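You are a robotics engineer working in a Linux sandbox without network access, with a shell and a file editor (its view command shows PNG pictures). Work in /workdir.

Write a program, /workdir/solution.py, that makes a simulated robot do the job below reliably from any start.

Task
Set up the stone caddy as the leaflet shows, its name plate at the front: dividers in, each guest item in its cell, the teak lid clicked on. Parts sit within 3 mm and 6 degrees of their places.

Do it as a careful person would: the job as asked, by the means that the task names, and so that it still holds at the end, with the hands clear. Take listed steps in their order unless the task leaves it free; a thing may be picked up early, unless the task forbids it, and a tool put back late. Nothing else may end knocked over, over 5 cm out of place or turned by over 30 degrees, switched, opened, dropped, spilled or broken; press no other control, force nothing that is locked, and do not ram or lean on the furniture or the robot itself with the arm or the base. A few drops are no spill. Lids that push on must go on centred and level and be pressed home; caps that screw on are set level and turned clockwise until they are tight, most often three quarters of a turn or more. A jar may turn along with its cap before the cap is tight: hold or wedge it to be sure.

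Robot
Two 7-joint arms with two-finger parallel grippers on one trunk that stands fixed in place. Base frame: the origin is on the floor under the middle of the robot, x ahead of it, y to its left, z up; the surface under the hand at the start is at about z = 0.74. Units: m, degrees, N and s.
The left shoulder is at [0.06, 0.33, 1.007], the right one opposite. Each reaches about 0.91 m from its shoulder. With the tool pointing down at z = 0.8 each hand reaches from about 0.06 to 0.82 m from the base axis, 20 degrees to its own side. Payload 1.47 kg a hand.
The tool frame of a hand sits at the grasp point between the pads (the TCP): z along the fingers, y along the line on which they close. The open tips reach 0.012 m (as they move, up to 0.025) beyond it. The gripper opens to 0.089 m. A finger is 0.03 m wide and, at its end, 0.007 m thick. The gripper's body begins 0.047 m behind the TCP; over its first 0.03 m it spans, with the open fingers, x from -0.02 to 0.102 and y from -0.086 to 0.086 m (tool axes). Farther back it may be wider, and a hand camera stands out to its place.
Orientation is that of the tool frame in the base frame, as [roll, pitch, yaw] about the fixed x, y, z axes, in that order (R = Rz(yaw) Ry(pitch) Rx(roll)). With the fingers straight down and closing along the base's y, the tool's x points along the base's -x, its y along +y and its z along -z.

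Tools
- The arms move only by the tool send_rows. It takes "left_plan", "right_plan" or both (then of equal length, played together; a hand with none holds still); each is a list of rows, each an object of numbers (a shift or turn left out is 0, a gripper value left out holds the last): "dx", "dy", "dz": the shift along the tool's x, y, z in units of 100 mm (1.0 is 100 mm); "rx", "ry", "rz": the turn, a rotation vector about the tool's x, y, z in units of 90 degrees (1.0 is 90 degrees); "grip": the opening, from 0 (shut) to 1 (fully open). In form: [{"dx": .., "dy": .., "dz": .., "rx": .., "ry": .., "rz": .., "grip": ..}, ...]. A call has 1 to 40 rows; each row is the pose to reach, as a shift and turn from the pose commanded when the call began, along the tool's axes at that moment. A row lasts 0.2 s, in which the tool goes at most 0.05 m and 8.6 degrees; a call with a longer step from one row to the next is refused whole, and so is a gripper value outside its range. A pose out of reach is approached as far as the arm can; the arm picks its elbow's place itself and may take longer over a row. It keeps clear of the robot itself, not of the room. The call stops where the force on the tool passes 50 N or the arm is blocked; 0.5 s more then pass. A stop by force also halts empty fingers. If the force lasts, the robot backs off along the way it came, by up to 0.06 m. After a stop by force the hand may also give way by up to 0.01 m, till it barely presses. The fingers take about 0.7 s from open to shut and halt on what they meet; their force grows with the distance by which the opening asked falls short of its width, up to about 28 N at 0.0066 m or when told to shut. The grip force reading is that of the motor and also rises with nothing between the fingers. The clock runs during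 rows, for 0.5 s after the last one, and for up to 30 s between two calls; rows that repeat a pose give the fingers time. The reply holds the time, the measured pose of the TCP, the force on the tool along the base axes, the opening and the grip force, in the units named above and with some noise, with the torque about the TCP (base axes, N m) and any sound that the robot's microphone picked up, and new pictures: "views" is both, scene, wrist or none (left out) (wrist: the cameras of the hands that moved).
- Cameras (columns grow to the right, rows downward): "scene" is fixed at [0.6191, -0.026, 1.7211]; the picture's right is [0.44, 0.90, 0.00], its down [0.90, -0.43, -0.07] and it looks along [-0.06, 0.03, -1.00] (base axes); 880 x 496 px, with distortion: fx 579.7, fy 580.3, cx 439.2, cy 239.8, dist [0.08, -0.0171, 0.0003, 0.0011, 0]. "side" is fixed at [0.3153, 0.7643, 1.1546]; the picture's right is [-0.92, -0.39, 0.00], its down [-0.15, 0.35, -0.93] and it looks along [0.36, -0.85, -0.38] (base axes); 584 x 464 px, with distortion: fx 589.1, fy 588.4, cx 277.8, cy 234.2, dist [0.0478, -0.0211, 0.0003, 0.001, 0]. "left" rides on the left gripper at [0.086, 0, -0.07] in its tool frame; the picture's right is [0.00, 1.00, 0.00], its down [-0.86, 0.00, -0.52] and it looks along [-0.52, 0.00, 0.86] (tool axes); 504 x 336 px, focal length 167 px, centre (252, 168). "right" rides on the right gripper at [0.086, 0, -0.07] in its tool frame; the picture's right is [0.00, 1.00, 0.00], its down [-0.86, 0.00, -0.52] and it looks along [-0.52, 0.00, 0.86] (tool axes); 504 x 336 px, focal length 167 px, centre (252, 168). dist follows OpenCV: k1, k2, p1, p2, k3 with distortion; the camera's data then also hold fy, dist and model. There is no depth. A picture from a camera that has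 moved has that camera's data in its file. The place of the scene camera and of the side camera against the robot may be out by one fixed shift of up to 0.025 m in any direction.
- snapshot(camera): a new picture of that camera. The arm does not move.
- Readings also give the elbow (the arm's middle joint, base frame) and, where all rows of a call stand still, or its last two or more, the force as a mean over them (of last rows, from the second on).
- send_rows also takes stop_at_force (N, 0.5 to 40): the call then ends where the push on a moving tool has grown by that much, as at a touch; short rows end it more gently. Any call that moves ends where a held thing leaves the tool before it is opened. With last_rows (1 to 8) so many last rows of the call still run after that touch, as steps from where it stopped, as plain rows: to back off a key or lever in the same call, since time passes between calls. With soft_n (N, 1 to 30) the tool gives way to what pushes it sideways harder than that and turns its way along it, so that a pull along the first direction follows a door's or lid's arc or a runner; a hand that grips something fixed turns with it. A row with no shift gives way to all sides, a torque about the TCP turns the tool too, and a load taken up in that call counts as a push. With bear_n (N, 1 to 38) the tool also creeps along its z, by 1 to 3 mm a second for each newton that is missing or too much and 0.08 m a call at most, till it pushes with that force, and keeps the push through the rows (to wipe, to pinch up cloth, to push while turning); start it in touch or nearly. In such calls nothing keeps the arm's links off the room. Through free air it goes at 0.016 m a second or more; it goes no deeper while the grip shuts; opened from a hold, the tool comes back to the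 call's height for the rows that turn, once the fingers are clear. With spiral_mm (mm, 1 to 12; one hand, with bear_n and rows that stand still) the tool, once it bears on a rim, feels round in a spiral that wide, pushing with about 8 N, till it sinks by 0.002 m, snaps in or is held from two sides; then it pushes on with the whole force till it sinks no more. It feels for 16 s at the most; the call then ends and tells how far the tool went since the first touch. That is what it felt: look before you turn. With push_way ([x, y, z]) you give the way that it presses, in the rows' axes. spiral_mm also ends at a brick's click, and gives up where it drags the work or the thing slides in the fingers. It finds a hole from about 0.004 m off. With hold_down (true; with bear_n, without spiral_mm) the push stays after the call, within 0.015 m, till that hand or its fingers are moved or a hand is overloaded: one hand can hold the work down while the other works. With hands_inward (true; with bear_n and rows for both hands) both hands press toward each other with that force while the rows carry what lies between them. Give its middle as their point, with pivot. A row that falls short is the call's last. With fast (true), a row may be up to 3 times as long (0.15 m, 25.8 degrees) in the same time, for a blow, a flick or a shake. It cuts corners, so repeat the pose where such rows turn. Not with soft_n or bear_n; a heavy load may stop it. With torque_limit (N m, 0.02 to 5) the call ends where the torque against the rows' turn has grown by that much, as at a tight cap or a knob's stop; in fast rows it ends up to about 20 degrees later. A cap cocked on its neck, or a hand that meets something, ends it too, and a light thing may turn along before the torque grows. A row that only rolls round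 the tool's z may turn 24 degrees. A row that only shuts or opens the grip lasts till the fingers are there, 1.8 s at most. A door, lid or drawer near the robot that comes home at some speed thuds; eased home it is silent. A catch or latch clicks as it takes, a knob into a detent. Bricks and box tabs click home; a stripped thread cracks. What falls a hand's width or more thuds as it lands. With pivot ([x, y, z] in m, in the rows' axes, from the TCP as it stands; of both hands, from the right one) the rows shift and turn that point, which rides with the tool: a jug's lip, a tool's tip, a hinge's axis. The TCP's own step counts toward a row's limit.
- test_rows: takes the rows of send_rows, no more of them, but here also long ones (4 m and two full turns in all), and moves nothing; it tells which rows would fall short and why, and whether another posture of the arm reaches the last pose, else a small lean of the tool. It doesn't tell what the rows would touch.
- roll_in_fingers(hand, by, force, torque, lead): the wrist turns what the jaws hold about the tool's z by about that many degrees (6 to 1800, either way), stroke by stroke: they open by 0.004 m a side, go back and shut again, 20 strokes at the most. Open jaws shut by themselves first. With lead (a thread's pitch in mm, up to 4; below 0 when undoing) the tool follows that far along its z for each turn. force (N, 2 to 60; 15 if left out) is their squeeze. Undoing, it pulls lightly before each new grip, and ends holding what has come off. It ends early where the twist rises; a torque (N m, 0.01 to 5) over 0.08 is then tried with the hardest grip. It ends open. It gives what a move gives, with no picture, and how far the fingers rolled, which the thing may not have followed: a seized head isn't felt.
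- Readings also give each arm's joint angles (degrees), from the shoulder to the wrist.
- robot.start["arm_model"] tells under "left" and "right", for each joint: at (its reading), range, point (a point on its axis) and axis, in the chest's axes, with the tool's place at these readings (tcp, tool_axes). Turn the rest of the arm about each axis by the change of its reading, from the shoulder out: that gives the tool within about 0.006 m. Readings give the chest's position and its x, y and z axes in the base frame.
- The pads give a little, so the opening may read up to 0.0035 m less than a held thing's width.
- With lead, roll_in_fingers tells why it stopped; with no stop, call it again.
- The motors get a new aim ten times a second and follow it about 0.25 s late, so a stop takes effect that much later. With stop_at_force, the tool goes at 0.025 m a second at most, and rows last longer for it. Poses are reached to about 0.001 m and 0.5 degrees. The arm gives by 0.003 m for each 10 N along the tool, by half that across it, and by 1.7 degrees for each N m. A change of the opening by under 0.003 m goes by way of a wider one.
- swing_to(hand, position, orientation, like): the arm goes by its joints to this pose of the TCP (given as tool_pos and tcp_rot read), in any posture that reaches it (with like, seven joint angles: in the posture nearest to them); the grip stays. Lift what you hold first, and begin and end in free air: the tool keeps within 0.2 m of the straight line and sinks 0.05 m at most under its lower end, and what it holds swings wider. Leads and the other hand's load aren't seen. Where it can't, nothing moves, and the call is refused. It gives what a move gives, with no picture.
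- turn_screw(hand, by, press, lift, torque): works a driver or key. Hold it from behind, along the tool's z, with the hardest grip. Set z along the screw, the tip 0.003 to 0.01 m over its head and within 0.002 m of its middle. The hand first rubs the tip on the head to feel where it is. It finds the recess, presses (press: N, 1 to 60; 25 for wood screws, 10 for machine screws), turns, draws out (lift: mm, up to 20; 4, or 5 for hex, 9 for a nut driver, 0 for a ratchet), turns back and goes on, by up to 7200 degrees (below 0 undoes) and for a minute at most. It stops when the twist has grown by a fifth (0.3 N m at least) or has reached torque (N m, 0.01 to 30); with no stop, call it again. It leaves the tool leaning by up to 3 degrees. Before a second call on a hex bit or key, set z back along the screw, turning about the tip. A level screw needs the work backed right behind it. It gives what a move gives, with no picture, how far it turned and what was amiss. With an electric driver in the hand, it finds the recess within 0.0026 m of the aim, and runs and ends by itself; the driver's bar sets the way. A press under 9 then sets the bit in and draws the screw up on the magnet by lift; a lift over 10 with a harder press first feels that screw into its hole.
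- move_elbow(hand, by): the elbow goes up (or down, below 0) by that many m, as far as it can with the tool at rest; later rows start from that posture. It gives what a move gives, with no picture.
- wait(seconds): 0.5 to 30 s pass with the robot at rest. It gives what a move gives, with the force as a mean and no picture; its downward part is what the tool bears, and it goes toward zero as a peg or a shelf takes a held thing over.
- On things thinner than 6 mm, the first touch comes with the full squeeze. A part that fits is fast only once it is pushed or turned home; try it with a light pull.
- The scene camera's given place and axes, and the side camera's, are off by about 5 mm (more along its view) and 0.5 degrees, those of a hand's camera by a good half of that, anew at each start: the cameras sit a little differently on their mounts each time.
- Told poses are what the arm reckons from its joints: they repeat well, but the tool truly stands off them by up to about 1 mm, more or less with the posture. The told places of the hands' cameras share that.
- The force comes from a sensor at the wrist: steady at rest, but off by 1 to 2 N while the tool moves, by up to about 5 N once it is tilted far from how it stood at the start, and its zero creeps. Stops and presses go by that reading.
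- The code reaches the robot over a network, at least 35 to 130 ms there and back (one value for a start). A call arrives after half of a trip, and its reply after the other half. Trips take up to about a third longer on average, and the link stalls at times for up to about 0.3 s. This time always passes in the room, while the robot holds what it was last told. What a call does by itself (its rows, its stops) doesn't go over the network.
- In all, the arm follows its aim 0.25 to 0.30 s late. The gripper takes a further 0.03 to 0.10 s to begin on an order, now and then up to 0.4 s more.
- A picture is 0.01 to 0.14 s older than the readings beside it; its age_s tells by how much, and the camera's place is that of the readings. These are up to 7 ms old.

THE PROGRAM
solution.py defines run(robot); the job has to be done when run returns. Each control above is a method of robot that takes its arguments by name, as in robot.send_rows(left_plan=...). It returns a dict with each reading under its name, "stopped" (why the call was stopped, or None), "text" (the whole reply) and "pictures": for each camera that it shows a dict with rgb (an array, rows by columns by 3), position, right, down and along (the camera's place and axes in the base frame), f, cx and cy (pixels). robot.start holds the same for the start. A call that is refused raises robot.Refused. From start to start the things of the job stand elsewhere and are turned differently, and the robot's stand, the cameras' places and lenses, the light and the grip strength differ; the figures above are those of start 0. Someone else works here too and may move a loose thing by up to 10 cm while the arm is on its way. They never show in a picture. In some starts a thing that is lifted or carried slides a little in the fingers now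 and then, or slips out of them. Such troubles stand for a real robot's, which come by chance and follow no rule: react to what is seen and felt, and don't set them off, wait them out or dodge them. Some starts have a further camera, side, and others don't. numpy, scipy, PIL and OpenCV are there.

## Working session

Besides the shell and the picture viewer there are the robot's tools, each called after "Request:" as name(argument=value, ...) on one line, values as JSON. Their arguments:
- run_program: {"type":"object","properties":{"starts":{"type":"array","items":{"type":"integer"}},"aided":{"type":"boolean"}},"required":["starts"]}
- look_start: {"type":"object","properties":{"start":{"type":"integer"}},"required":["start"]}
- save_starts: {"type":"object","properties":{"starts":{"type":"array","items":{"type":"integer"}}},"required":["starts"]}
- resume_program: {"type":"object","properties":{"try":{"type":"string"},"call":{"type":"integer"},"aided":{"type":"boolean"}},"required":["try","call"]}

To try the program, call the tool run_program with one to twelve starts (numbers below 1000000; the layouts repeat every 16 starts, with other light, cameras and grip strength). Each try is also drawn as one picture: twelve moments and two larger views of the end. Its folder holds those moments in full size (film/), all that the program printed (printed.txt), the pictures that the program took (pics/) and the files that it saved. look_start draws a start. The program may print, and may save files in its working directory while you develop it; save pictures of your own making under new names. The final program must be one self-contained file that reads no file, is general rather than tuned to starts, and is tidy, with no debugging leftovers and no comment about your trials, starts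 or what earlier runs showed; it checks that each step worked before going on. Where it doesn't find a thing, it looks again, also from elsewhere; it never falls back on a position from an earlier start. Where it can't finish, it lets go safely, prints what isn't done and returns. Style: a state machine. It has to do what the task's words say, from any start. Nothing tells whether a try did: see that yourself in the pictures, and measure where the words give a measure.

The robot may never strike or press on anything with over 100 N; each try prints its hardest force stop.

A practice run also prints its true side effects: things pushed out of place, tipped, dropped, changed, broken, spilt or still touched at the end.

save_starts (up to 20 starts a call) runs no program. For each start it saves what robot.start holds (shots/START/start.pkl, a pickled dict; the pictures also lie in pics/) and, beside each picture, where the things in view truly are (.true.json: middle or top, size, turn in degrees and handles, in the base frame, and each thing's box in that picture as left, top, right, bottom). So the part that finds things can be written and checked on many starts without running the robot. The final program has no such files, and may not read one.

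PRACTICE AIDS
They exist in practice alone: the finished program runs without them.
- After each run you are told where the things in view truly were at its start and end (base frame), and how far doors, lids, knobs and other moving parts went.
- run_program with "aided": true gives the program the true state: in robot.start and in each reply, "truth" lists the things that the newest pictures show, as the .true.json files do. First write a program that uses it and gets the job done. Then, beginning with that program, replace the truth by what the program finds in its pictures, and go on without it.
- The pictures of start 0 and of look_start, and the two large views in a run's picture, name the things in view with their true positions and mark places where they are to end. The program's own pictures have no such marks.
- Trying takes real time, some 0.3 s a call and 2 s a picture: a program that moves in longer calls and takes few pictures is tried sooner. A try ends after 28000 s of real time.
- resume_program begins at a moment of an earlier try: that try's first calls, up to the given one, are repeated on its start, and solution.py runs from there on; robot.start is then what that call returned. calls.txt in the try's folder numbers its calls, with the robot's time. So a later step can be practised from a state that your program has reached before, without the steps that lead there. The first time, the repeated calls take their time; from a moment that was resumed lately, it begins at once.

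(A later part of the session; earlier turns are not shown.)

```bash
cd /workdir && cat src/d_vision.py src/e_search.py
```

```text
# ---------------------------------------------------------------------------------------------
# Vision
# ---------------------------------------------------------------------------------------------

def paint(mask, pixels):
    hull = cv2.convexHull(np.round(np.clip(pixels, -4e3, 4e3) * 8).astype(np.int32))
    cv2.fillConvexPoly(mask, hull, 1, shift=3)


def disc(radius):
    return cv2.getStructuringElement(cv2.MORPH_ELLIPSE, (2 * radius + 1, 2 * radius + 1))


class View:
    """A picture, sorted by colour, with the camera that took it."""

    def __init__(self, camera, picture, fixes, tool=None, gap=None):
        self.camera, self.fixes, self.tool, self.gap = camera, fixes, tool, gap
        self.told = shift(*(picture['position'] if tool is None else apply(tool, CAMERA_MOUNT)))
        axes = np.column_stack([picture[key] for key in ('right', 'down', 'along')])
        self.told[:3, :3] = Rotation.from_matrix(axes).as_matrix()
        self.focal = np.array([picture['f'], picture.get('fy', picture['f'])])
        self.centre = np.array([picture['cx'], picture['cy']]) - 0.5
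        self.dist = np.asarray(picture.get('dist', np.zeros(5)), float)
        self.rgb = np.asarray(picture['rgb'], np.float32)
        self.size = self.rgb.shape[:2]
        self.sort_colours()
        self.covered = self.own_hand() if tool is not None else np.zeros(self.size, bool)

    @property
    def pose(self):
        return self.told @ twist(self.fixes[self.camera])

    def sort_colours(self):
        logs = np.log(cv2.GaussianBlur(self.rgb, (0, 0), 0.8) + 4)
        sample = logs[::3, ::3].reshape(-1, 3)
        sample = sample[sample[:, 1] > np.log(60)]
        blueness = sample[:, 2] - sample[:, 0]
        counts, steps = np.histogram(blueness, 90, (-0.3, 0.6))
        counts = np.convolve(counts, np.hanning(9), 'same')
        peaks = (counts >= np.roll(counts, 1)) & (counts >= np.roll(counts, -1))
        bluest = steps[np.flatnonzero(peaks & (counts > 0.15 * counts.max()))[-1]]
        table = sample[np.abs(blueness - bluest) < 0.04]
        self.light = logs[..., 1] - np.median(table[:, 1])
        tint = (logs[..., ::2] - logs[..., 1:2]) - np.median(table[:, ::2] - table[:, 1:2], axis=0)
        self.tint = tint - GREY.astype(np.float32)
        strength = np.linalg.norm(self.tint, axis=2)
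        hue = np.degrees(np.arctan2(self.tint[..., 1], self.tint[..., 0]))
        self.masks = {name: ((hue - low) % 360 < high - low) & (strength > least)
                      for name, (low, high, least) in HUES.items()}
        coloured = np.any(list(self.masks.values()), axis=0)
        self.faint = {name: ((hue - low + 12) % 360 < high - low + 24) & (strength > 0.4 * least)
                      for name, (low, high, least) in HUES.items() if name != 'blue'}
        self.masks['table'] = ~coloured & (np.linalg.norm(tint, axis=2) < strength)
        plain = ~coloured & ~self.masks['table']
        self.masks['grey'] = plain & (self.light > -0.62)
        self.masks['dark'] = ~coloured & (self.light < -0.62)

    def own_hand(self):
        """The pixels that the camera's own gripper may cover."""
        mask = np.zeros(self.size, np.uint8)
        mask[290:] = 1
        for block in finger_blocks(self.gap):
            paint(mask, self.project(apply(self.tool, block.corners)))
        return cv2.dilate(mask, disc(2)) > 0

    def project(self, points, pose=None):
        seen = apply(inverse(self.pose if pose is None else pose), points)
        flat = seen[..., :2] / np.maximum(seen[..., 2:], 0.005)
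        if self.dist.any():
            k1, k2, p1, p2, k3 = self.dist
            x, y = flat[..., 0], flat[..., 1]
            r = np.minimum(x * x + y * y, 2.0)
            gain = 1 + r * (k1 + r * (k2 + r * k3))
            flat = np.stack([x * gain + 2 * p1 * x * y + p2 * (r + 2 * x * x),
                             y * gain + 2 * p2 * x * y + p1 * (r + 2 * y * y)], axis=-1)
        return flat * self.focal + self.centre

    def onto_level(self, pixels, z):
        """Where the rays of these pixels meet the height z."""
        flat = ((np.reshape(pixels, (-1, 1, 2)) - self.centre) / self.focal).astype(float)
        flat = cv2.undistortPoints(flat, np.eye(3), self.dist)[:, 0]
        pose = self.pose
        rays = np.c_[flat, np.ones(len(flat))] @ pose[:3, :3].T
        return pose[:3, 3] + rays * ((z - pose[2, 3]) / np.minimum(rays[:, 2], -1e-3))[:, None]

    def silhouette(self, shape, pose, grow=0):
        """The pixels that the shape covers: a mask, and the window of the picture it fills."""
        pixels = self.project(apply(pose, shape.corners))
        low = np.clip(pixels.min(0) - grow - 1, 0, np.array(self.size[::-1]) - 1).astype(int)
        high = np.clip(pixels.max(0) + grow + 2, low + 1, self.size[::-1]).astype(int)
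        mask = np.zeros((high - low)[::-1], np.uint8)
        for part in np.split(pixels - low, np.cumsum([len(s.corners) for s in shape.solids])[:-1]):
            paint(mask, part)
        if grow:
            mask = cv2.dilate(mask, disc(grow))
        return mask > 0, np.s_[low[1]:high[1], low[0]:high[0]]

    def inside(self, pixels, margin=3):
        return np.all((pixels > margin) & (pixels < np.array(self.size[::-1]) - 1 - margin), axis=-1)

    def sample(self, image, pixels):
        flat = pixels.reshape(len(pixels), -1, 2).astype(np.float32)
        out = cv2.remap(image.astype(np.float32, copy=False), flat, None, cv2.INTER_LINEAR,
                        borderMode=cv2.BORDER_REPLICATE)
        return out.reshape(pixels.shape[:-1] + image.shape[2:])


def find_edges(view, shape, pose, colours, hiders, reach):
    """Seeks each visible edge point of the shape within reach pixels of where it should show.

    Returns the points (in the thing's frame), the pixels where they were found, the edges'
    normals there, and the number of points that were sought.
    """
    camera = view.pose
    points, tangents, outward, outline = shape.edges(apply(inverse(pose), camera[:3, 3]))
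    placed = apply(pose, points)
    pixels = view.project(placed, camera)
    along = view.project(apply(pose, points + tangents * 0.001), camera) - pixels
    keep = view.inside(pixels) & (np.linalg.norm(along, axis=1) > 0.12 * view.focal[0] * 0.001
                                  / np.linalg.norm(placed - camera[:3, 3], axis=1))
    for other, its_pose in hiders:
        local = inverse(its_pose)
        starts = apply(local, placed)
        keep &= ~other.crosses(starts, apply(local, camera[:3, 3]) - starts, 0.0015)
    if keep.any():
        keep[keep] = view.sample(view.covered, pixels[keep, None])[:, 0] < 0.1
    if not keep.any():
        return np.zeros((0, 3)), np.zeros((0, 2)), np.zeros((0, 2)), 0
    points, outward, outline, pixels = points[keep], outward[keep], outline[keep], pixels[keep]
    along = unit(along[keep])
    normals = np.c_[-along[:, 1], along[:, 0]]
    off = view.project(apply(pose, points + outward * 0.001), camera) - pixels
    normals *= np.where((normals * off).sum(1) < 0, -1, 1)[:, None]

    steps = np.arange(-reach - 2, reach + 2.01, 0.5)
    grid = (pixels[:, None, None] + normals[:, None, None] * steps[:, None, None]
            + along[:, None, None] * np.array([-1.0, 0.0, 1.0])[:, None])
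    profile = view.sample(view.rgb, grid).mean(2)
    slope = (profile[:, 5:-3] - profile[:, 3:-5])
    strength = np.linalg.norm(slope, axis=2)
    own = np.any([view.faint.get(c, view.masks[c]) for c in colours], axis=0)
    if colours[0] == 'grey':
        own = view.masks['grey']
    own = view.sample(own, grid).mean(2)
    inner, outer = own[:, :-8], own[:, 8:]
    gate = inner * np.where(outline[:, None], 1 - 0.75 * outer, 1.0)
    if colours[0] == 'grey':
        gate = gate * np.where(slope.sum(2) < 0, 1.0, 0.4 * (1 - outer))
    peak = (strength >= np.roll(strength, 1, 1)) & (strength >= np.roll(strength, -1, 1))
    peak[:, [0, -1]] = False
    score = peak * gate * np.sqrt(strength) * np.exp(-0.5 * (steps[4:-4] / reach) ** 2)
    best, rows = np.clip(score.argmax(1), 1, score.shape[1] - 2), np.arange(len(score))
    before, at, after = (strength[rows, best + i] for i in (-1, 0, 1))
    where = steps[4:-4][best] + 0.25 * (before - after) / np.minimum(before - 2 * at + after, -1e-6)
    found = (score[rows, best] > 1.0) & (at > 7)
    return points[found], (pixels + normals * where[:, None])[found], normals[found], len(points)


class Estimate:
    """A thing's pose as a fit may change it: by a twist about pivot, of the given spread
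    (metres and degrees). With in_hand, pose and pivot count from the tool of each view."""

    def __init__(self, shape, colours, pose, spread, pivot=None, in_hand=False):
        self.shape, self.colours, self.in_hand = shape, colours, in_hand
        self.start = pose
        self.pivot = shift(*apply(pose, shape.middle)) if pivot is None else pivot
        self.spread = np.r_[spread[:3], np.radians(spread[3:])] + 1e-7
        self.change = np.zeros(6)
        self.matched = self.sought = 0

    @property
    def pose(self):
        return self.pivot @ twist(self.change) @ inverse(self.pivot) @ self.start

    @property
    def share(self):
        return self.matched / max(self.sought, 1)

    def frame(self, view):
        return view.tool if self.in_hand else np.eye(4)


def fit(sightings, hiders=(), reaches=(4, 3, 2, 1.5), camera_spread=None):
    """Fits estimates to the edges in views. sightings pairs each view with the estimates that
    it shows. With camera_spread, the mounting error of the views' camera is fitted too."""
    estimates = list(dict.fromkeys(e for _, shown in sightings for e in shown))
    fix = sightings[0][0].fixes[sightings[0][0].camera]
    spreads = np.concatenate([e.spread for e in estimates] + [np.full(6, 1e-7)])
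    if camera_spread is not None:
        spreads[-6:] = np.r_[camera_spread[:3], np.radians(camera_spread[3:])]
    for reach in reaches:
        matches = []
        for e in estimates:
            e.sought = 0
        for view, shown in sightings:
            for e in shown:
                others = [(o.shape, o.frame(view) @ o.pose) for o in shown if o is not e]
                *found, sought = find_edges(view, e.shape, e.frame(view) @ e.pose, e.colours,
                                            list(hiders) + others, reach)
                matches.append((view, e, *found))
                e.sought += sought
        for _ in range(4):
            state = np.concatenate([e.change for e in estimates] + [fix * (camera_spread is not None)])
            normal, pull = np.diag(spreads ** -2.0), -state / spreads ** 2
            for e in estimates:
                e.matched = 0
            for view, e, points, pixels, normals in matches:
                camera, pivot = view.pose, e.frame(view) @ e.pivot
                placed = apply(e.frame(view) @ e.pose, points)
                miss = ((view.project(placed, camera) - pixels) * normals).sum(1)
                seen, scaled = apply(inverse(camera), placed), normals * view.focal
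                slope = np.c_[scaled, -(scaled * seen[:, :2]).sum(1) / seen[:, 2]] / seen[:, 2:]
                local = slope @ camera[:3, :3].T @ pivot[:3, :3]
                lever = apply(inverse(pivot), placed) - e.change[:3]
                rows, i = np.zeros((len(miss), len(spreads))), 6 * estimates.index(e)
                rows[:, i:i + 6] = np.c_[local, np.cross(lever, local)]
                rows[:, -6:] = -np.c_[slope, np.cross(seen, slope)]
                weight = 2.0 / (1 + (miss / (0.3 * reach)) ** 2) ** 2
                normal += rows.T @ (rows * weight[:, None])
                pull -= rows.T @ (weight * miss)
                e.matched += int((np.abs(miss) < 0.8).sum())
            step = np.linalg.solve(normal, pull)
            for i, e in enumerate(estimates):
                e.change = e.change + step[6 * i:6 * i + 6]
            if camera_spread is not None:
                fix += step[-6:]
    doubt = np.sqrt(np.diag(np.linalg.inv(normal)))
    for i, e in enumerate(estimates):
        e.doubt = doubt[6 * i:6 * i + 6]
    return matches



CELL = 0.003
GROUND = np.stack(np.meshgrid(np.arange(0.2, 1.1, CELL), np.arange(-0.66, 0.66, CELL),
                              indexing='ij'), axis=-1)


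def seen_from_above(view, image, z):
    """The image, laid onto the level z as a map over GROUND; 0 outside the picture."""
    points = np.dstack([GROUND, np.full(GROUND.shape[:2], z)])
    pixels = view.project(points)
    ahead = apply(inverse(view.pose), points)[..., 2] > 0.02
    return view.sample(image, pixels) * (view.inside(pixels, 0) & ahead)


def find_leaflet(view, leaflet):
    """The leaflet stands where a band of its width is not table, with table before and beside."""
    board = ~view.masks['table'] & ~view.covered
    board = cv2.blur(board.astype(np.float32), (3, 3))
    half, lie = leaflet.shape.high[0], leaflet.rests['upright'][0]
    across, up = np.linspace(-half + 0.01, half - 0.01, 14), np.linspace(0.01, 0.09, 5)
    inside = ([(x, 0, 0.01) for x in across], [(s * (half - 0.01), 0, z) for z in up for s in (-1, 1)])
    outside = ([(x, -0.008, -0.008) for x in across], *([(s * (half + 0.012), 0, z) for z in up]
                                                        for s in (-1, 1)))
    spots = GROUND[GROUND[:, 0, 0] > 0.55][::2, ::2].reshape(-1, 2)
    spots = np.c_[spots, np.full(len(spots), TABLE)]
    spots = spots[np.abs(view.sample(cv2.blur(board, (15, 15)), view.project(spots)[None])[0] - 0.5) < 0.4]
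    best = 0.0, None
    for yaw in range(-135, -44, 2):
        def cover(points):
            pixels = view.project(spots[None] + apply(turn('z', yaw) @ lie, points)[:, None])
            return view.sample(board, pixels).mean(0)

        scores = np.min([cover(p) for p in inside], 0) - np.mean([cover(p) for p in outside], 0)
        if scores.max() > best[0]:
            best = scores.max(), standing(*spots[scores.argmax()], yaw) @ lie
    return best


class Search:
    """Looks for one thing in one view by its colours; others are things whose place is known."""

    def __init__(self, view, thing, others):
        self.view, self.thing = view, thing
        self.own = view.masks[thing.colours[0]] & ~view.covered
        self.weights = np.where(self.own, 1.0, -1.0).astype(np.float32)
        for colour in thing.colours[1:]:
            self.weights[view.masks[colour]] = 0.25
        self.blind = view.covered.copy()
        for other in others:
            mask, window = view.silhouette(other.shape, other.pose, 2)
            self.blind[window] |= mask & (thing.colours[0] in other.colours or ~self.own[window])
        self.own &= ~self.blind
        self.weights[self.blind] = 0

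    def overlap(self, pose):
        mask, window = self.view.silhouette(self.thing.shape, pose)
        return float(self.weights[window][mask].sum())

    def merit(self, pose):
        """Near 1 where the thing's colours fill its outline and don't spill over it; None
        where too little of it would show."""
        wide, window = self.view.silhouette(self.thing.shape, pose, 5)
        mask = cv2.erode(wide.astype(np.uint8), disc(5)) > 0
        ring = wide & ~(cv2.dilate(mask.astype(np.uint8), disc(1)) > 0) & ~self.blind[window]
        shown = mask & ~self.blind[window]
        if shown.sum() < max(15, 0.25 * mask.sum()):
            return None
        own = self.own[window]
        filled = (self.weights[window][shown] > 0).mean() * min(1, 4 * own[shown].mean())
        return float(filled - (own[ring].mean() if ring.any() else 0))

    def climb(self, pose, turns, stride=0.008):
        """The pose nearby that covers the thing's colours best."""
        shape, best = self.thing.shape, self.overlap(pose)
        while stride > 0.0007:
            middle = shift(*apply(pose, shape.middle))
            angle = np.degrees(stride / length(shape.high - shape.middle))
            steps = [shift(stride), shift(0, stride)]
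            steps += [middle @ turn('z', angle) @ inverse(middle)] * bool(turns)
            trials = [step @ pose for step in steps] + [inverse(step) @ pose for step in steps]
            scores = [self.overlap(trial) for trial in trials]
            if max(scores) > best:
                best, pose = max(scores), trials[int(np.argmax(scores))]
            else:
                stride /= 2
        return pose

    def stencil(self, pose):
        """A filter for the map: the thing's footprint, less a ring round it."""
        corners = apply(pose, self.thing.shape.corners)[:, :2]
        half = int(np.abs(corners).max() / CELL) + 7
        mask = np.zeros((2 * half + 1,) * 2, np.uint8)
        paint(mask, corners[:, ::-1] / CELL + half)
        ring = cv2.dilate(mask, disc(6)) - cv2.dilate(mask, disc(1))
        return (mask / mask.sum() - ring / ring.sum()).astype(np.float32)

    def anywhere(self, rests, level=TABLE):
        """The places where the thing may be, each with its merit, its pose and its rest."""
        found = []
        for rest in rests:
            lie, period = self.thing.rests[rest]
            corners = apply(lie, self.thing.shape.corners)
            chart = seen_from_above(self.view, self.own, level + 0.6 * corners[:, 2].max())
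            yaws = np.arange(0, min(max(period, 1), 180), 10 if np.ptp(corners) > 0.09 else 22.5)
            replies = np.array([cv2.filter2D(chart, -1, self.stencil(turn('z', yaw) @ lie))
                                for yaw in yaws])
            strongest = replies.max(0)
            for _ in range(3):
                cell = np.unravel_index(strongest.argmax(), strongest.shape)
                if strongest[cell] < max(0.12, 0.5 * replies.max()):
                    break
                strongest[np.linalg.norm(GROUND - GROUND[cell], axis=-1) < 0.03] = 0
                yaw = yaws[replies[(slice(None), *cell)].argmax()]
                for flip in (0, 180) if period == 360 else (0,):
                    pose = self.climb(standing(*GROUND[cell], level, yaw + flip) @ lie, period)
                    found.append((self.merit(pose) or 0.0, pose, rest))
        return found


def measure(views, thing, pose, hiders, reaches=(3, 2, 1.5)):
    """Fits a thing that rests on a level to its edges in the views."""
    turns = 4 * bool(thing.period or lean_of(pose) > 45)
    estimate = Estimate(thing.shape, thing.colours, pose, (0.004, 0.004, 0.0003, 0, 0, turns))
    fit([(view, [estimate]) for view in views], hiders, reaches)
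    return estimate
```

```bash
cd /workdir && cat src/f_world.py src/g_arms.py
```

```text
# ---------------------------------------------------------------------------------------------
# What is known of the table
# ---------------------------------------------------------------------------------------------

class World:
    """The things, where they were last seen, and the bare table between them."""

    def __init__(self):
        self.fixes = {camera: np.zeros(6) for camera in ('scene', 'side', 'left', 'right')}
        self.leaflet, self.caddy, self.parts = make_leaflet(), make_caddy(), make_parts()
        self.jar, self.lid = self.parts[-2:]
        self.front_known = False
        self.room = np.zeros(GROUND.shape[:2], np.float32)

    def known(self, *but):
        return [thing for thing in [self.leaflet, self.caddy] + self.parts
                if thing.pose is not None and thing not in but]

    def loose(self):
        return [part for part in self.parts if not part.placed]

    def hiders(self, *but):
        """All that may hide an edge from a camera, the rails of the dividers' stand included."""
        rails = Shape(Block((-0.036, 0.036), (-0.007, 0.007), (0, STAND_TOP - STAND_FLOOR)))
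        return ([(thing.shape, thing.pose) for thing in self.known(*but)]
                + [(rails, part.pose) for part in self.loose()
                   if not part.waist and part.pose is not None and part.rest == 'upright'])

    def move_caddy(self, pose):
        """Gives the caddy a new pose; what is in it goes along."""
        for part in self.parts:
            if part.placed:
                part.pose = pose @ inverse(self.caddy.pose) @ part.pose
        self.caddy.pose = pose

    def merit(self, view, thing):
        return Search(view, thing, self.known(thing)).merit(thing.pose)

    def find(self, view, thing):
        """The thing's pose and rest, wherever in the view it is; None if it doesn't show."""
        others = [other for other in self.known(thing)
                  if not (thing is self.caddy and other in self.parts and other.placed)]
        best, found = 0.85, None
        for merit, pose, rest in Search(view, thing, others).anywhere(thing.rests):
            if merit > 0.55:
                estimate = measure([view], thing, pose, self.hiders(thing))
                score = merit + 0.5 * estimate.share + 0.1 * (rest == 'upright')
                if score > best:
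                    best, found = score, (estimate.pose, rest)
        return found

    def survey(self, view):
        """Forgets the loose parts that have left their places, and seeks all that is missing."""
        if self.leaflet.pose is None:
            merit, pose = find_leaflet(view, self.leaflet)
            if merit < 0.5:
                return
            self.leaflet.pose = measure([view], self.leaflet, pose, [], (4, 3, 2)).pose
        for part in self.loose():
            if part.pose is not None and (self.merit(view, part) or 1) < 0.6:
                part.pose = None
        for thing in [self.caddy] + self.loose():
            if thing.pose is None:
                thing.pose, thing.rest = self.find(view, thing) or (None, 'upright')

    def align_scene(self, view, seen):
        """Corrects the fixed camera's place, from where it saw the caddy and where that is."""
        self.fixes[view.camera][:3] += view.told[:3, :3].T @ (self.caddy.pose - seen)[:3, 3]
        caddy = Estimate(self.caddy.shape, self.caddy.colours, self.caddy.pose, np.zeros(6))
        fit([(view, [caddy])], self.hiders(self.caddy), camera_spread=(0.02, 0.02, 0.015, 0.5, 0.5, 0.5))
        for thing in [self.leaflet] + self.loose():
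            thing.pose = None
        self.survey(view)
        self.chart_room(view)

    def plate_shows(self, view, side):
        """Whether the caddy's long wall toward side has the brass plate; None if it is hidden."""
        y = CADDY_HALF[1] * np.sign(self.caddy.pose[:3, 1] @ side)
        points = apply(self.caddy.pose, [(x, y, z) for x in np.linspace(-0.022, 0.022, 12)
                                         for z in np.linspace(0.008, 0.032, 13)])
        eye = view.pose[:3, 3]
        pixels = view.project(points)
        free = view.inside(pixels) & (view.sample(view.covered, pixels[None])[0] < 0.1)
        for shape, pose in self.hiders(self.caddy):
            starts = apply(inverse(pose), points)
            free &= ~shape.crosses(starts, apply(inverse(pose), eye) - starts, 0.006)
        if free.mean() < 0.3 or unit(eye - points.mean(0)) @ side < 0.25:
            return None
        brass = view.sample(view.masks['yellow'], pixels[None])[0][free].mean()
        log('plate', free.mean(), brass)
        return bool(brass > 0.15)

    def refine(self, views, part):
        """Measures a loose part from close by; the last of the views must show it there."""
        search = Search(views[-1], part, self.known(part))
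        pose = part.pose if views[1:] else search.climb(part.pose, part.rests[part.rest][1])
        estimate = measure(views, part, pose, self.hiders(part), (6, 4, 3, 2, 1.5))
        merit = search.merit(estimate.pose) or 0
        log('refine', part.name, 'merit', merit, 'share', estimate.share, estimate.sought, 'climb', (pose - part.pose)[:2, 3] * 1000, 'moved', (estimate.pose - part.pose)[:2, 3] * 1000, wrap(yaw_of(estimate.pose) - yaw_of(part.pose)), 'at', estimate.pose[:2, 3] * 1000)
        if merit < 0.3 or estimate.share < 0.5:
            part.pose = None
            raise Setback('the %s is not where it was' % part.name)
        part.pose = estimate.pose

    def sight_in(self, view, hand):
        """Measures the caddy and the held part in one picture."""
        part, pinch = hand.held, shift(z=tip_reach(hand.gap) - 0.006)
        caddy = Estimate(self.caddy.shape, self.caddy.colours, self.caddy.pose, (0.0003, 0.0003, 0, 0, 0, 0.2))
        held = Estimate(part.shape, part.colours, hand.hold, (0.003, 0.0003, 0.003, 0.2, 4, 0.2), pinch, True)
        fit([(view, [caddy, held])], self.hiders(self.caddy), (4, 3, 2, 1.5))
        log('sight', part.name, 'caddy', caddy.change[:2] * 1000, np.degrees(caddy.change[5]), caddy.matched, caddy.sought, 'held', held.change[:3] * 1000, np.degrees(held.change[3:]), held.matched, held.sought, 'doubt', held.doubt[:3] * 1000, np.degrees(held.doubt[3:]))
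        self.move_caddy(caddy.pose)
        if length(held.change[:3]) > 0.0015 or np.degrees(length(held.change[3:])) > 2:
            hand.hold = held.pose

    def chart_room(self, view):
        """Maps how far each spot is from anything but bare table and the known things."""
        bare = view.masks['table'] & ~view.masks['dark']
        for thing in self.known(self.leaflet):
            if thing is self.caddy or thing.waist or thing.placed or thing.rest != 'upright':
                mask, window = view.silhouette(thing.shape, thing.pose, 5)
                bare[window] |= mask
        bare = cv2.morphologyEx(bare.astype(np.uint8), cv2.MORPH_CLOSE, disc(2))
        chart = seen_from_above(view, bare, TABLE + STAND_TOP / 2) > 0.5
        self.room = cv2.distanceTransform(chart.astype(np.uint8), cv2.DIST_L2, 5) * CELL

    def room_at(self, points):
        cells = np.round((points[..., :2] - GROUND[0, 0]) / CELL).astype(int)
        cells = np.clip(cells, 0, np.array(self.room.shape) - 1)
        return self.room[cells[..., 0], cells[..., 1]]

    def clearance(self, points, *but):
        """How near the points come to a thing, or to low clutter; 0.03 at the most."""
        points = points.reshape(-1, 3)
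        least = 0.03
        low = points[points[:, 2] < TABLE + STAND_TOP + least]
        if len(low):
            above = np.maximum(low[:, 2] - TABLE - STAND_TOP, 0)
            least = min(least, np.hypot(self.room_at(low), above).min())
        for thing in self.known(*but):
            corners = apply(thing.pose, thing.shape.corners)
            near = np.all((points > corners.min(0) - least) & (points < corners.max(0) + least), 1)
            if near.any():
                local = apply(inverse(thing.pose), points[near])
                least = min(least, thing.shape.distance(local).min())
        return least


# ---------------------------------------------------------------------------------------------
# The arms
# ---------------------------------------------------------------------------------------------

DOWN = turn('x', 180)
MOST_STRETCH, MOST_ROLL = 0.641, 160


class Setback(Exception):
    """A step didn't work out."""


def pointing_down(x, y, z, yaw):
    """The tool's pose with the fingers straight down and the camera on the bearing yaw."""
    return standing(x, y, z, yaw) @ DOWN


def between(start, end, stride, swing=8.0):
    """Poses along the straight way to end, at most stride and swing apart."""
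    step = untwist(inverse(start) @ end)
    count = int(np.ceil(max(length(step[:3]) / stride, np.degrees(length(step[3:])) / swing, 0.5)))
    return [start @ twist(step * i / count) for i in range(1, count + 1)]


class Hand:
    """One arm, moved by the poses of its tool."""

    def __init__(self, robot, name, side):
        self.robot, self.name, self.side = robot, name, side
        self.shoulder = np.array([0.06, 0.33 * side, 1.007])
        self.read(robot.start)
        self.aim = self.pose
        self.held = self.hold = None        # the part in the fingers, and its pose in the tool
        self.parked = self.calibrated = False

    def read(self, reply):
        self.reply = reply
        self.pose = shift(*reply[self.name + '_tool_pos'])
        angles = reply[self.name + '_tcp_rot']
        self.pose[:3, :3] = Rotation.from_euler('xyz', angles, degrees=True).as_matrix()
        self.gap = reply[self.name + '_finger_gap']
        force = reply.get(self.name + '_mean force', reply[self.name + '_force'])
        self.load = np.array([force, reply[self.name + '_wrist_torque']], float)

    def stretch(self, pose):
        """How far the arm has to span from the shoulder to the wrist."""
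        span = pose[:3, 3] - 0.247 * pose[:3, 2] - self.shoulder
        along = span @ pose[:3, 2]
        return np.hypot(along, length(span - along * pose[:3, 2]) - 0.076)

    def azimuth(self, pose):
        return bearing(pose[:3, 3] - self.shoulder)

    def roll(self, pose):
        """The turn of the last joint: 0 with the camera away from the shoulder."""
        yaw = np.degrees(np.arctan2(pose[1, 0] + pose[0, 1], pose[0, 0] - pose[1, 1]))
        return wrap(yaw - self.azimuth(pose))

    def reaches(self, pose):
        return (self.stretch(pose) < MOST_STRETCH + 1e-4 and abs(self.roll(pose)) < MOST_ROLL
                and length((pose[:3, 3] - 0.247 * pose[:3, 2] - self.shoulder)[:2]) > 0.2)

    def drawn_in(self, pose):
        """The pose, brought toward the shoulder as far as the arm's length asks."""
        while self.stretch(pose) > MOST_STRETCH:
            pose = shift(*unit((self.shoulder - pose[:3, 3])[:2]) * 0.002) @ pose
        return pose

    def send(self, poses, opening=None, **options):
        """Runs rows through the poses; tells whether they ran to their end."""
        self.parked = False
        for first in range(0, len(poses), 20):
            rows = []
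            for pose in poses[first:first + 20]:
                step = untwist(inverse(self.aim) @ pose) * np.repeat((10, 2 / np.pi), 3)
                rows.append(dict(zip(('dx', 'dy', 'dz', 'rx', 'ry', 'rz'), step.tolist())))
                if opening is not None:
                    rows[-1]['grip'] = float(min(opening / FULL_GAP, 1))
            self.read(self.robot.send_rows(**{self.name + '_plan': rows}, **options))
            self.aim = pose
            if self.reply['stopped'] or length(self.pose[:3, 3] - pose[:3, 3]) > 0.012:
                self.aim = self.pose
                return False
        return True

    def follow(self, poses, stride=0.04, opening=None, rest=0):
        """Goes through the poses in free air, and rests for so many rows at the last."""
        way = [step for start, end in zip([self.aim] + poses, poses)
               for step in between(start, end, stride)]
        if not self.send(way + way[-1:] * rest, opening):
            raise Setback('the %s hand was stopped: %s' % (self.name, self.reply['stopped']))

    def feel(self, goal, force, stride=0.004):
        """Goes straight toward the goal; tells whether it touched something before."""
        start = self.aim
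        if self.send(between(start, goal, stride), stop_at_force=force):
            return False
        way = unit((goal - start)[:3, 3])
        self.aim = shift(*way * (way @ (self.pose - goal)[:3, 3])) @ goal
        return True

    def grip(self, opening):
        self.send([self.aim], opening)

    def settle(self, goal):
        """Comes down onto the goal closely. The arm doesn't follow very small steps, so each
        correction goes by way of a pose above, turned a little."""
        for _ in range(5):
            self.follow([goal @ shift(z=-0.005) @ turn('z', 3)] * 2 + [goal], rest=3)
            miss = untwist(inverse(goal) @ self.pose)
            if length(miss[:2]) < 0.0004 and np.degrees(np.abs(miss[3:])).max() < 0.25:
                break
            self.aim = goal @ twist(0.6 * miss)

    def look(self, fixes):
        self.send([self.aim] * 2, views='wrist')
        return View(self.name, self.reply['pictures'][self.name], fixes, self.pose, self.gap)

    def park(self):
        """Swings in beside the trunk, clear of the cameras' sight, with the elbow up."""
        if not self.parked:
            place = [0.27, 0.41 * self.side, 1.0]
            azimuth = bearing(place - self.shoulder)
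            self.read(self.robot.swing_to(
                hand=self.name, position=place, orientation=[180.0, 0.0, 90.0 * self.side],
                like=[-azimuth * self.side, 0, 0, 110, 0, 60, 90 - abs(azimuth)]))
            self.aim, self.parked = self.pose, True
```

```bash
cd /workdir && cat src/h_planning.py
```

```text
# ---------------------------------------------------------------------------------------------
# Planning
# ---------------------------------------------------------------------------------------------

FRONT_YAW = -90.0       # the caddy's yaw with its name plate toward the robot
PLAY = 0.003            # how far each finger opens to let go of something


def swept(poses, points):
    return np.array([apply(pose, points) for pose in poses])


def plan_route(world, hand, goal, opening):
    """A way up, over and down to the goal, as low as the things between allow."""
    start, skin = hand.aim, gripper_points(max(opening or 0, hand.gap))
    if hand.held:
        skin = np.vstack([skin, apply(hand.hold, hand.held.shape.skin)])

    def clearance(poses):
        steps = poses[:1] + [step for a, b in zip(poses, poses[1:]) for step in between(a, b, 0.01, 4)]
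        return world.clearance(swept(steps, skin))

    turned = hand.roll(goal) - hand.roll(start) + wrap(hand.azimuth(goal) - hand.azimuth(start))
    tilted = untwist(inverse(start) @ turn('z', -turned) @ goal) * (0, 0, 0, 1, 1, 1)
    span = goal[:3, 3] - start[:3, 3]
    count = int(max(length(span[:2]) / 0.03, np.hypot(turned, np.degrees(length(tilted))) / 7.5)) + 1
    at_ends = min(clearance([start]), clearance([goal]), 0.008) - 0.003
    lowest = max(start[2, 3], goal[2, 3])
    for inward, height in itertools.product((0, 0.06, 0.12), np.arange(lowest, lowest + 0.25, 0.01)):
        over = []
        for s in np.linspace(0, 1, count + 1):
            pose = turn('z', turned * s) @ start @ twist(tilted * s)
            pose[:3, 3] = start[:3, 3] + span * s
            pose[:2, 3] += unit((hand.shoulder - pose[:3, 3])[:2]) * inward * np.sin(np.pi * s)
            pose[2, 3] = height
            over.append(pose)
        up, down = between(start, over[0], 0.02), between(over[-1], goal, 0.02)
        up, over, down = ([hand.drawn_in(pose) for pose in leg] for leg in (up, over, down))
        if (swept(over, skin)[..., 2].min() > TABLE + 0.02 and clearance(over) > 0.014
                and clearance([start] + up) > at_ends and clearance(over[-1:] + down) > at_ends):
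            return up + over + over[-1:] + down
    raise Setback('there is no free way for the %s hand' % hand.name)


class Grasp:
    """A way to hold a part: the tool's pose in the part's frame, and the width between the pads."""

    def __init__(self, height, width, off_middle=0.0, tilt=0):
        self.width = width
        lean = abs(np.sin(np.radians(tilt)))
        self.tilt = tilt
        self.pose = (shift(off_middle, 0, max(height, 0.002 + 0.02 * lean)) @ DOWN @ turn('y', tilt)
                     @ shift(z=0.005 * lean - tip_reach(self.width)))


def plan_hold(world, hand, part, pose, grasp, play, taste=lambda tool: 0.0):
    """The best turn for the hand to hold the part at this pose, the fingers open by play.

    Returns its score and the part's pose, spun to suit; the score is None if nothing suits.
    """
    best = None, None
    skin = gripper_points(grasp.width + 2 * play)
    for spun in (pose @ spin for spin in part.spins()):
        tool = spun @ grasp.pose
        way = [tool, tool @ shift(z=-0.015), tool @ shift(z=-0.03), shift(z=0.015) @ tool]
        if abs(tool[2, 1]) > 0.1 or tool[2, 2] > -0.6 or not all(map(hand.reaches, way)):
            continue
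        points = swept(way, skin)
        clearance = world.clearance(points, part)
        if clearance > 0.001 and points[..., 2].min() > TABLE + 0.001:
            score = (100 * min(clearance, 0.008) + taste(tool) - (hand.roll(tool) / 360) ** 2
                     - 5 * max(hand.stretch(tool) - 0.56, 0))
            if best[0] is None or score > best[0]:
                best = score, spun
    return best


def plan_pick(world, hands, part, grasps):
    """The best hand and grasp for taking the part where it is, with the part's pose spun to
    suit and the fingers' play; None if there are none."""
    options = []
    for hand, grasp in itertools.product(hands, grasps):
        for play in (0.012, 0.006):
            score, spun = plan_hold(world, hand, part, part.pose, grasp, play)
            if score is not None:
                score += 40 * play - abs(grasp.tilt) / 60 - 0.3 * hand.stretch(spun @ grasp.pose)
                options.append((score, hand, grasp, spun, play))
    return max(options, key=lambda option: option[0])[1:] if options else None


def serving(hands, caddy):
    """The hands that reach every cell of a caddy that stands at this pose."""
    cells = apply(caddy, [(x, y, 0) for x in (-PITCH, PITCH) for y in (-PITCH / 2, PITCH / 2)])
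    return [hand for hand in hands
            if all(hand.stretch(pointing_down(x, y, 0.96, 0)) < 0.63 for x, y, _ in cells)]


def distance_to_way(way, points):
    """How near the caddy comes to each point of the table as it passes through these poses."""
    local = swept([inverse(pose) for pose in way], points)
    return np.linalg.norm(np.maximum(np.abs(local[..., :2]) - CADDY_HALF, 0), axis=-1).min(0)


def slide_ways(start, x, y):
    """Ways to bring the caddy to a spot, front first: turning as it goes, or at one place."""
    span, turned = np.array([x, y]) - start[:2, 3], wrap(FRONT_YAW - yaw_of(start))
    moves = np.linspace(0, 1, int(length(span) / 0.015) + 2)
    turns = np.linspace(0, 1, int(abs(turned) / 6) + 2)
    stages = [[(s, s) for s in max(moves, turns, key=len)]]
    for at in (0, 0.5, 1):
        stages.append([(s, 0) for s in moves if s < at] + [(at, t) for t in turns]
                      + [(s, 1) for s in moves if s > at])
    return [[standing(*(start[:2, 3] + span * s), TABLE, yaw_of(start) + turned * t) for s, t in stage]
            for stage in stages]


def plan_slide(world, hands):
    """Where to slide the caddy so that the least has to be shifted: its way (empty if it may
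    stay) and the parts that stand in that way."""
    start, loose = world.caddy.pose, [part for part in world.loose() if part.pose is not None]
    middles = np.array([part.middle for part in loose]).reshape(-1, 3)
    sizes = np.array([np.linalg.norm((apply(part.pose, part.shape.corners) - part.middle)[:, :2],
                                     axis=1).max() for part in loose])
    fixed = np.array([not part.waist for part in loose], bool)
    near = {hand: np.array([hand.stretch(pointing_down(x, y, 0.81, 0)) < MOST_STRETCH
                            for x, y, _ in middles], bool) for hand in hands}
    outline = world.caddy.shape.skin[world.caddy.shape.skin[:, 2] == 0]
    least_room = min(0.015, world.room_at(apply(start, outline)).min() - 0.003)

    ways = [[]] if abs(wrap(yaw_of(start) - FRONT_YAW)) < 3 else []
    for x, y in itertools.product(np.arange(0.48, 0.71, 0.02), np.arange(-0.12, 0.21, 0.02)):
        ways += slide_ways(start, x, y)
    best = np.inf, None, None
    for way in ways:
        end = way[-1] if way else start
        servers = serving(hands, end)
        far = ~np.any([near[hand] for hand in servers], axis=0)
        if not servers or (far & fixed).any():
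            continue
        blocking, cost = np.zeros(len(loose), bool), 0.8 * (len(servers) < len(hands))
        if way:
            room = world.room_at(swept(way, outline)).min(1)
            if room.min() < max(least_room, 0.001) or room[-1] < 0.025:
                continue
            blocking = ~fixed & (distance_to_way(way, middles) < sizes + 0.016)
            cost += 0.5 + 2 * length((end - start)[:2, 3]) + 2 * abs(end[0, 3] - 0.56)
        cost += (far | blocking).sum()
        if cost < best[0]:
            best = cost, way, [part for part, blocks in zip(loose, blocking) if blocks]
    if best[1] is None:
        raise Setback('the caddy cannot be brought within reach')
    return best[1:]


def plan_wall_grip(world, hands, way):
    """The hand, and its pose on the caddy, that can slide it farthest along the way; and how far."""
    best, skin = (0, 0, None, None), gripper_points(0.036)
    height = FLOOR + 0.010 + tip_reach(WALL)
    for hand, side, flip in itertools.product(hands, range(4), (0, 180)):
        place = turn('z', 90 * side) @ shift(0, CADDY_HALF[1 - side % 2] - WALL / 2, height)
        grip = place @ turn('z', flip) @ DOWN
        tools = [pose @ grip for pose in way]
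        count = 0
        while (count < len(way) and hand.reaches(shift(z=0.04) @ tools[count])
               and abs(hand.roll(tools[count]) - hand.roll(tools[max(count - 1, 0)])) < 90
               and world.clearance(apply(tools[count], skin), world.caddy) > 0.002):
            count += 1
        if count > 1:
            ease = -max(map(hand.stretch, tools[:count])) - 0.05 * (side % 2)
            best = max(best, (count, ease, hand, grip), key=lambda option: option[:2])
    if best[2] is None:
        raise Setback('no hand can take hold of the caddy')
    return best[2], best[3], best[0]


def plan_spot(world, hand, part, grasp, servers, way):
    """A free spot, off the caddy's way, where this hand can stand the part for a serving hand."""
    spots = GROUND[::5, ::5].reshape(-1, 2)
    spots = np.c_[spots, np.full(len(spots), TABLE + 0.007)]
    spots = spots[(spots[:, 0] > 0.36) & (np.abs(spots[:, 1]) < 0.42) & (world.room_at(spots) > 0.05)]
    space = np.min([distance_to_way(way + [world.caddy.pose], spots)]
                   + [thing.shape.distance(apply(inverse(thing.pose), spots))
                      for thing in world.known(part)], axis=0)
    origin = hand.pose[:3, 3] if part.pose is None else part.middle
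    cost = np.linalg.norm(spots - origin, axis=1) - 5 * np.minimum(space, 0.075)
    for x, y, _ in spots[space > 0.05][np.argsort(cost[space > 0.05])]:
        if any(server.stretch(pointing_down(x, y, 0.9, 0)) < 0.6 for server in servers):
            score, spun = plan_hold(world, hand, part, shift(x, y, TABLE), grasp, 0.008)
            if score is not None:
                return spun
    raise Setback('there is no free spot for the %s' % part.name)
```

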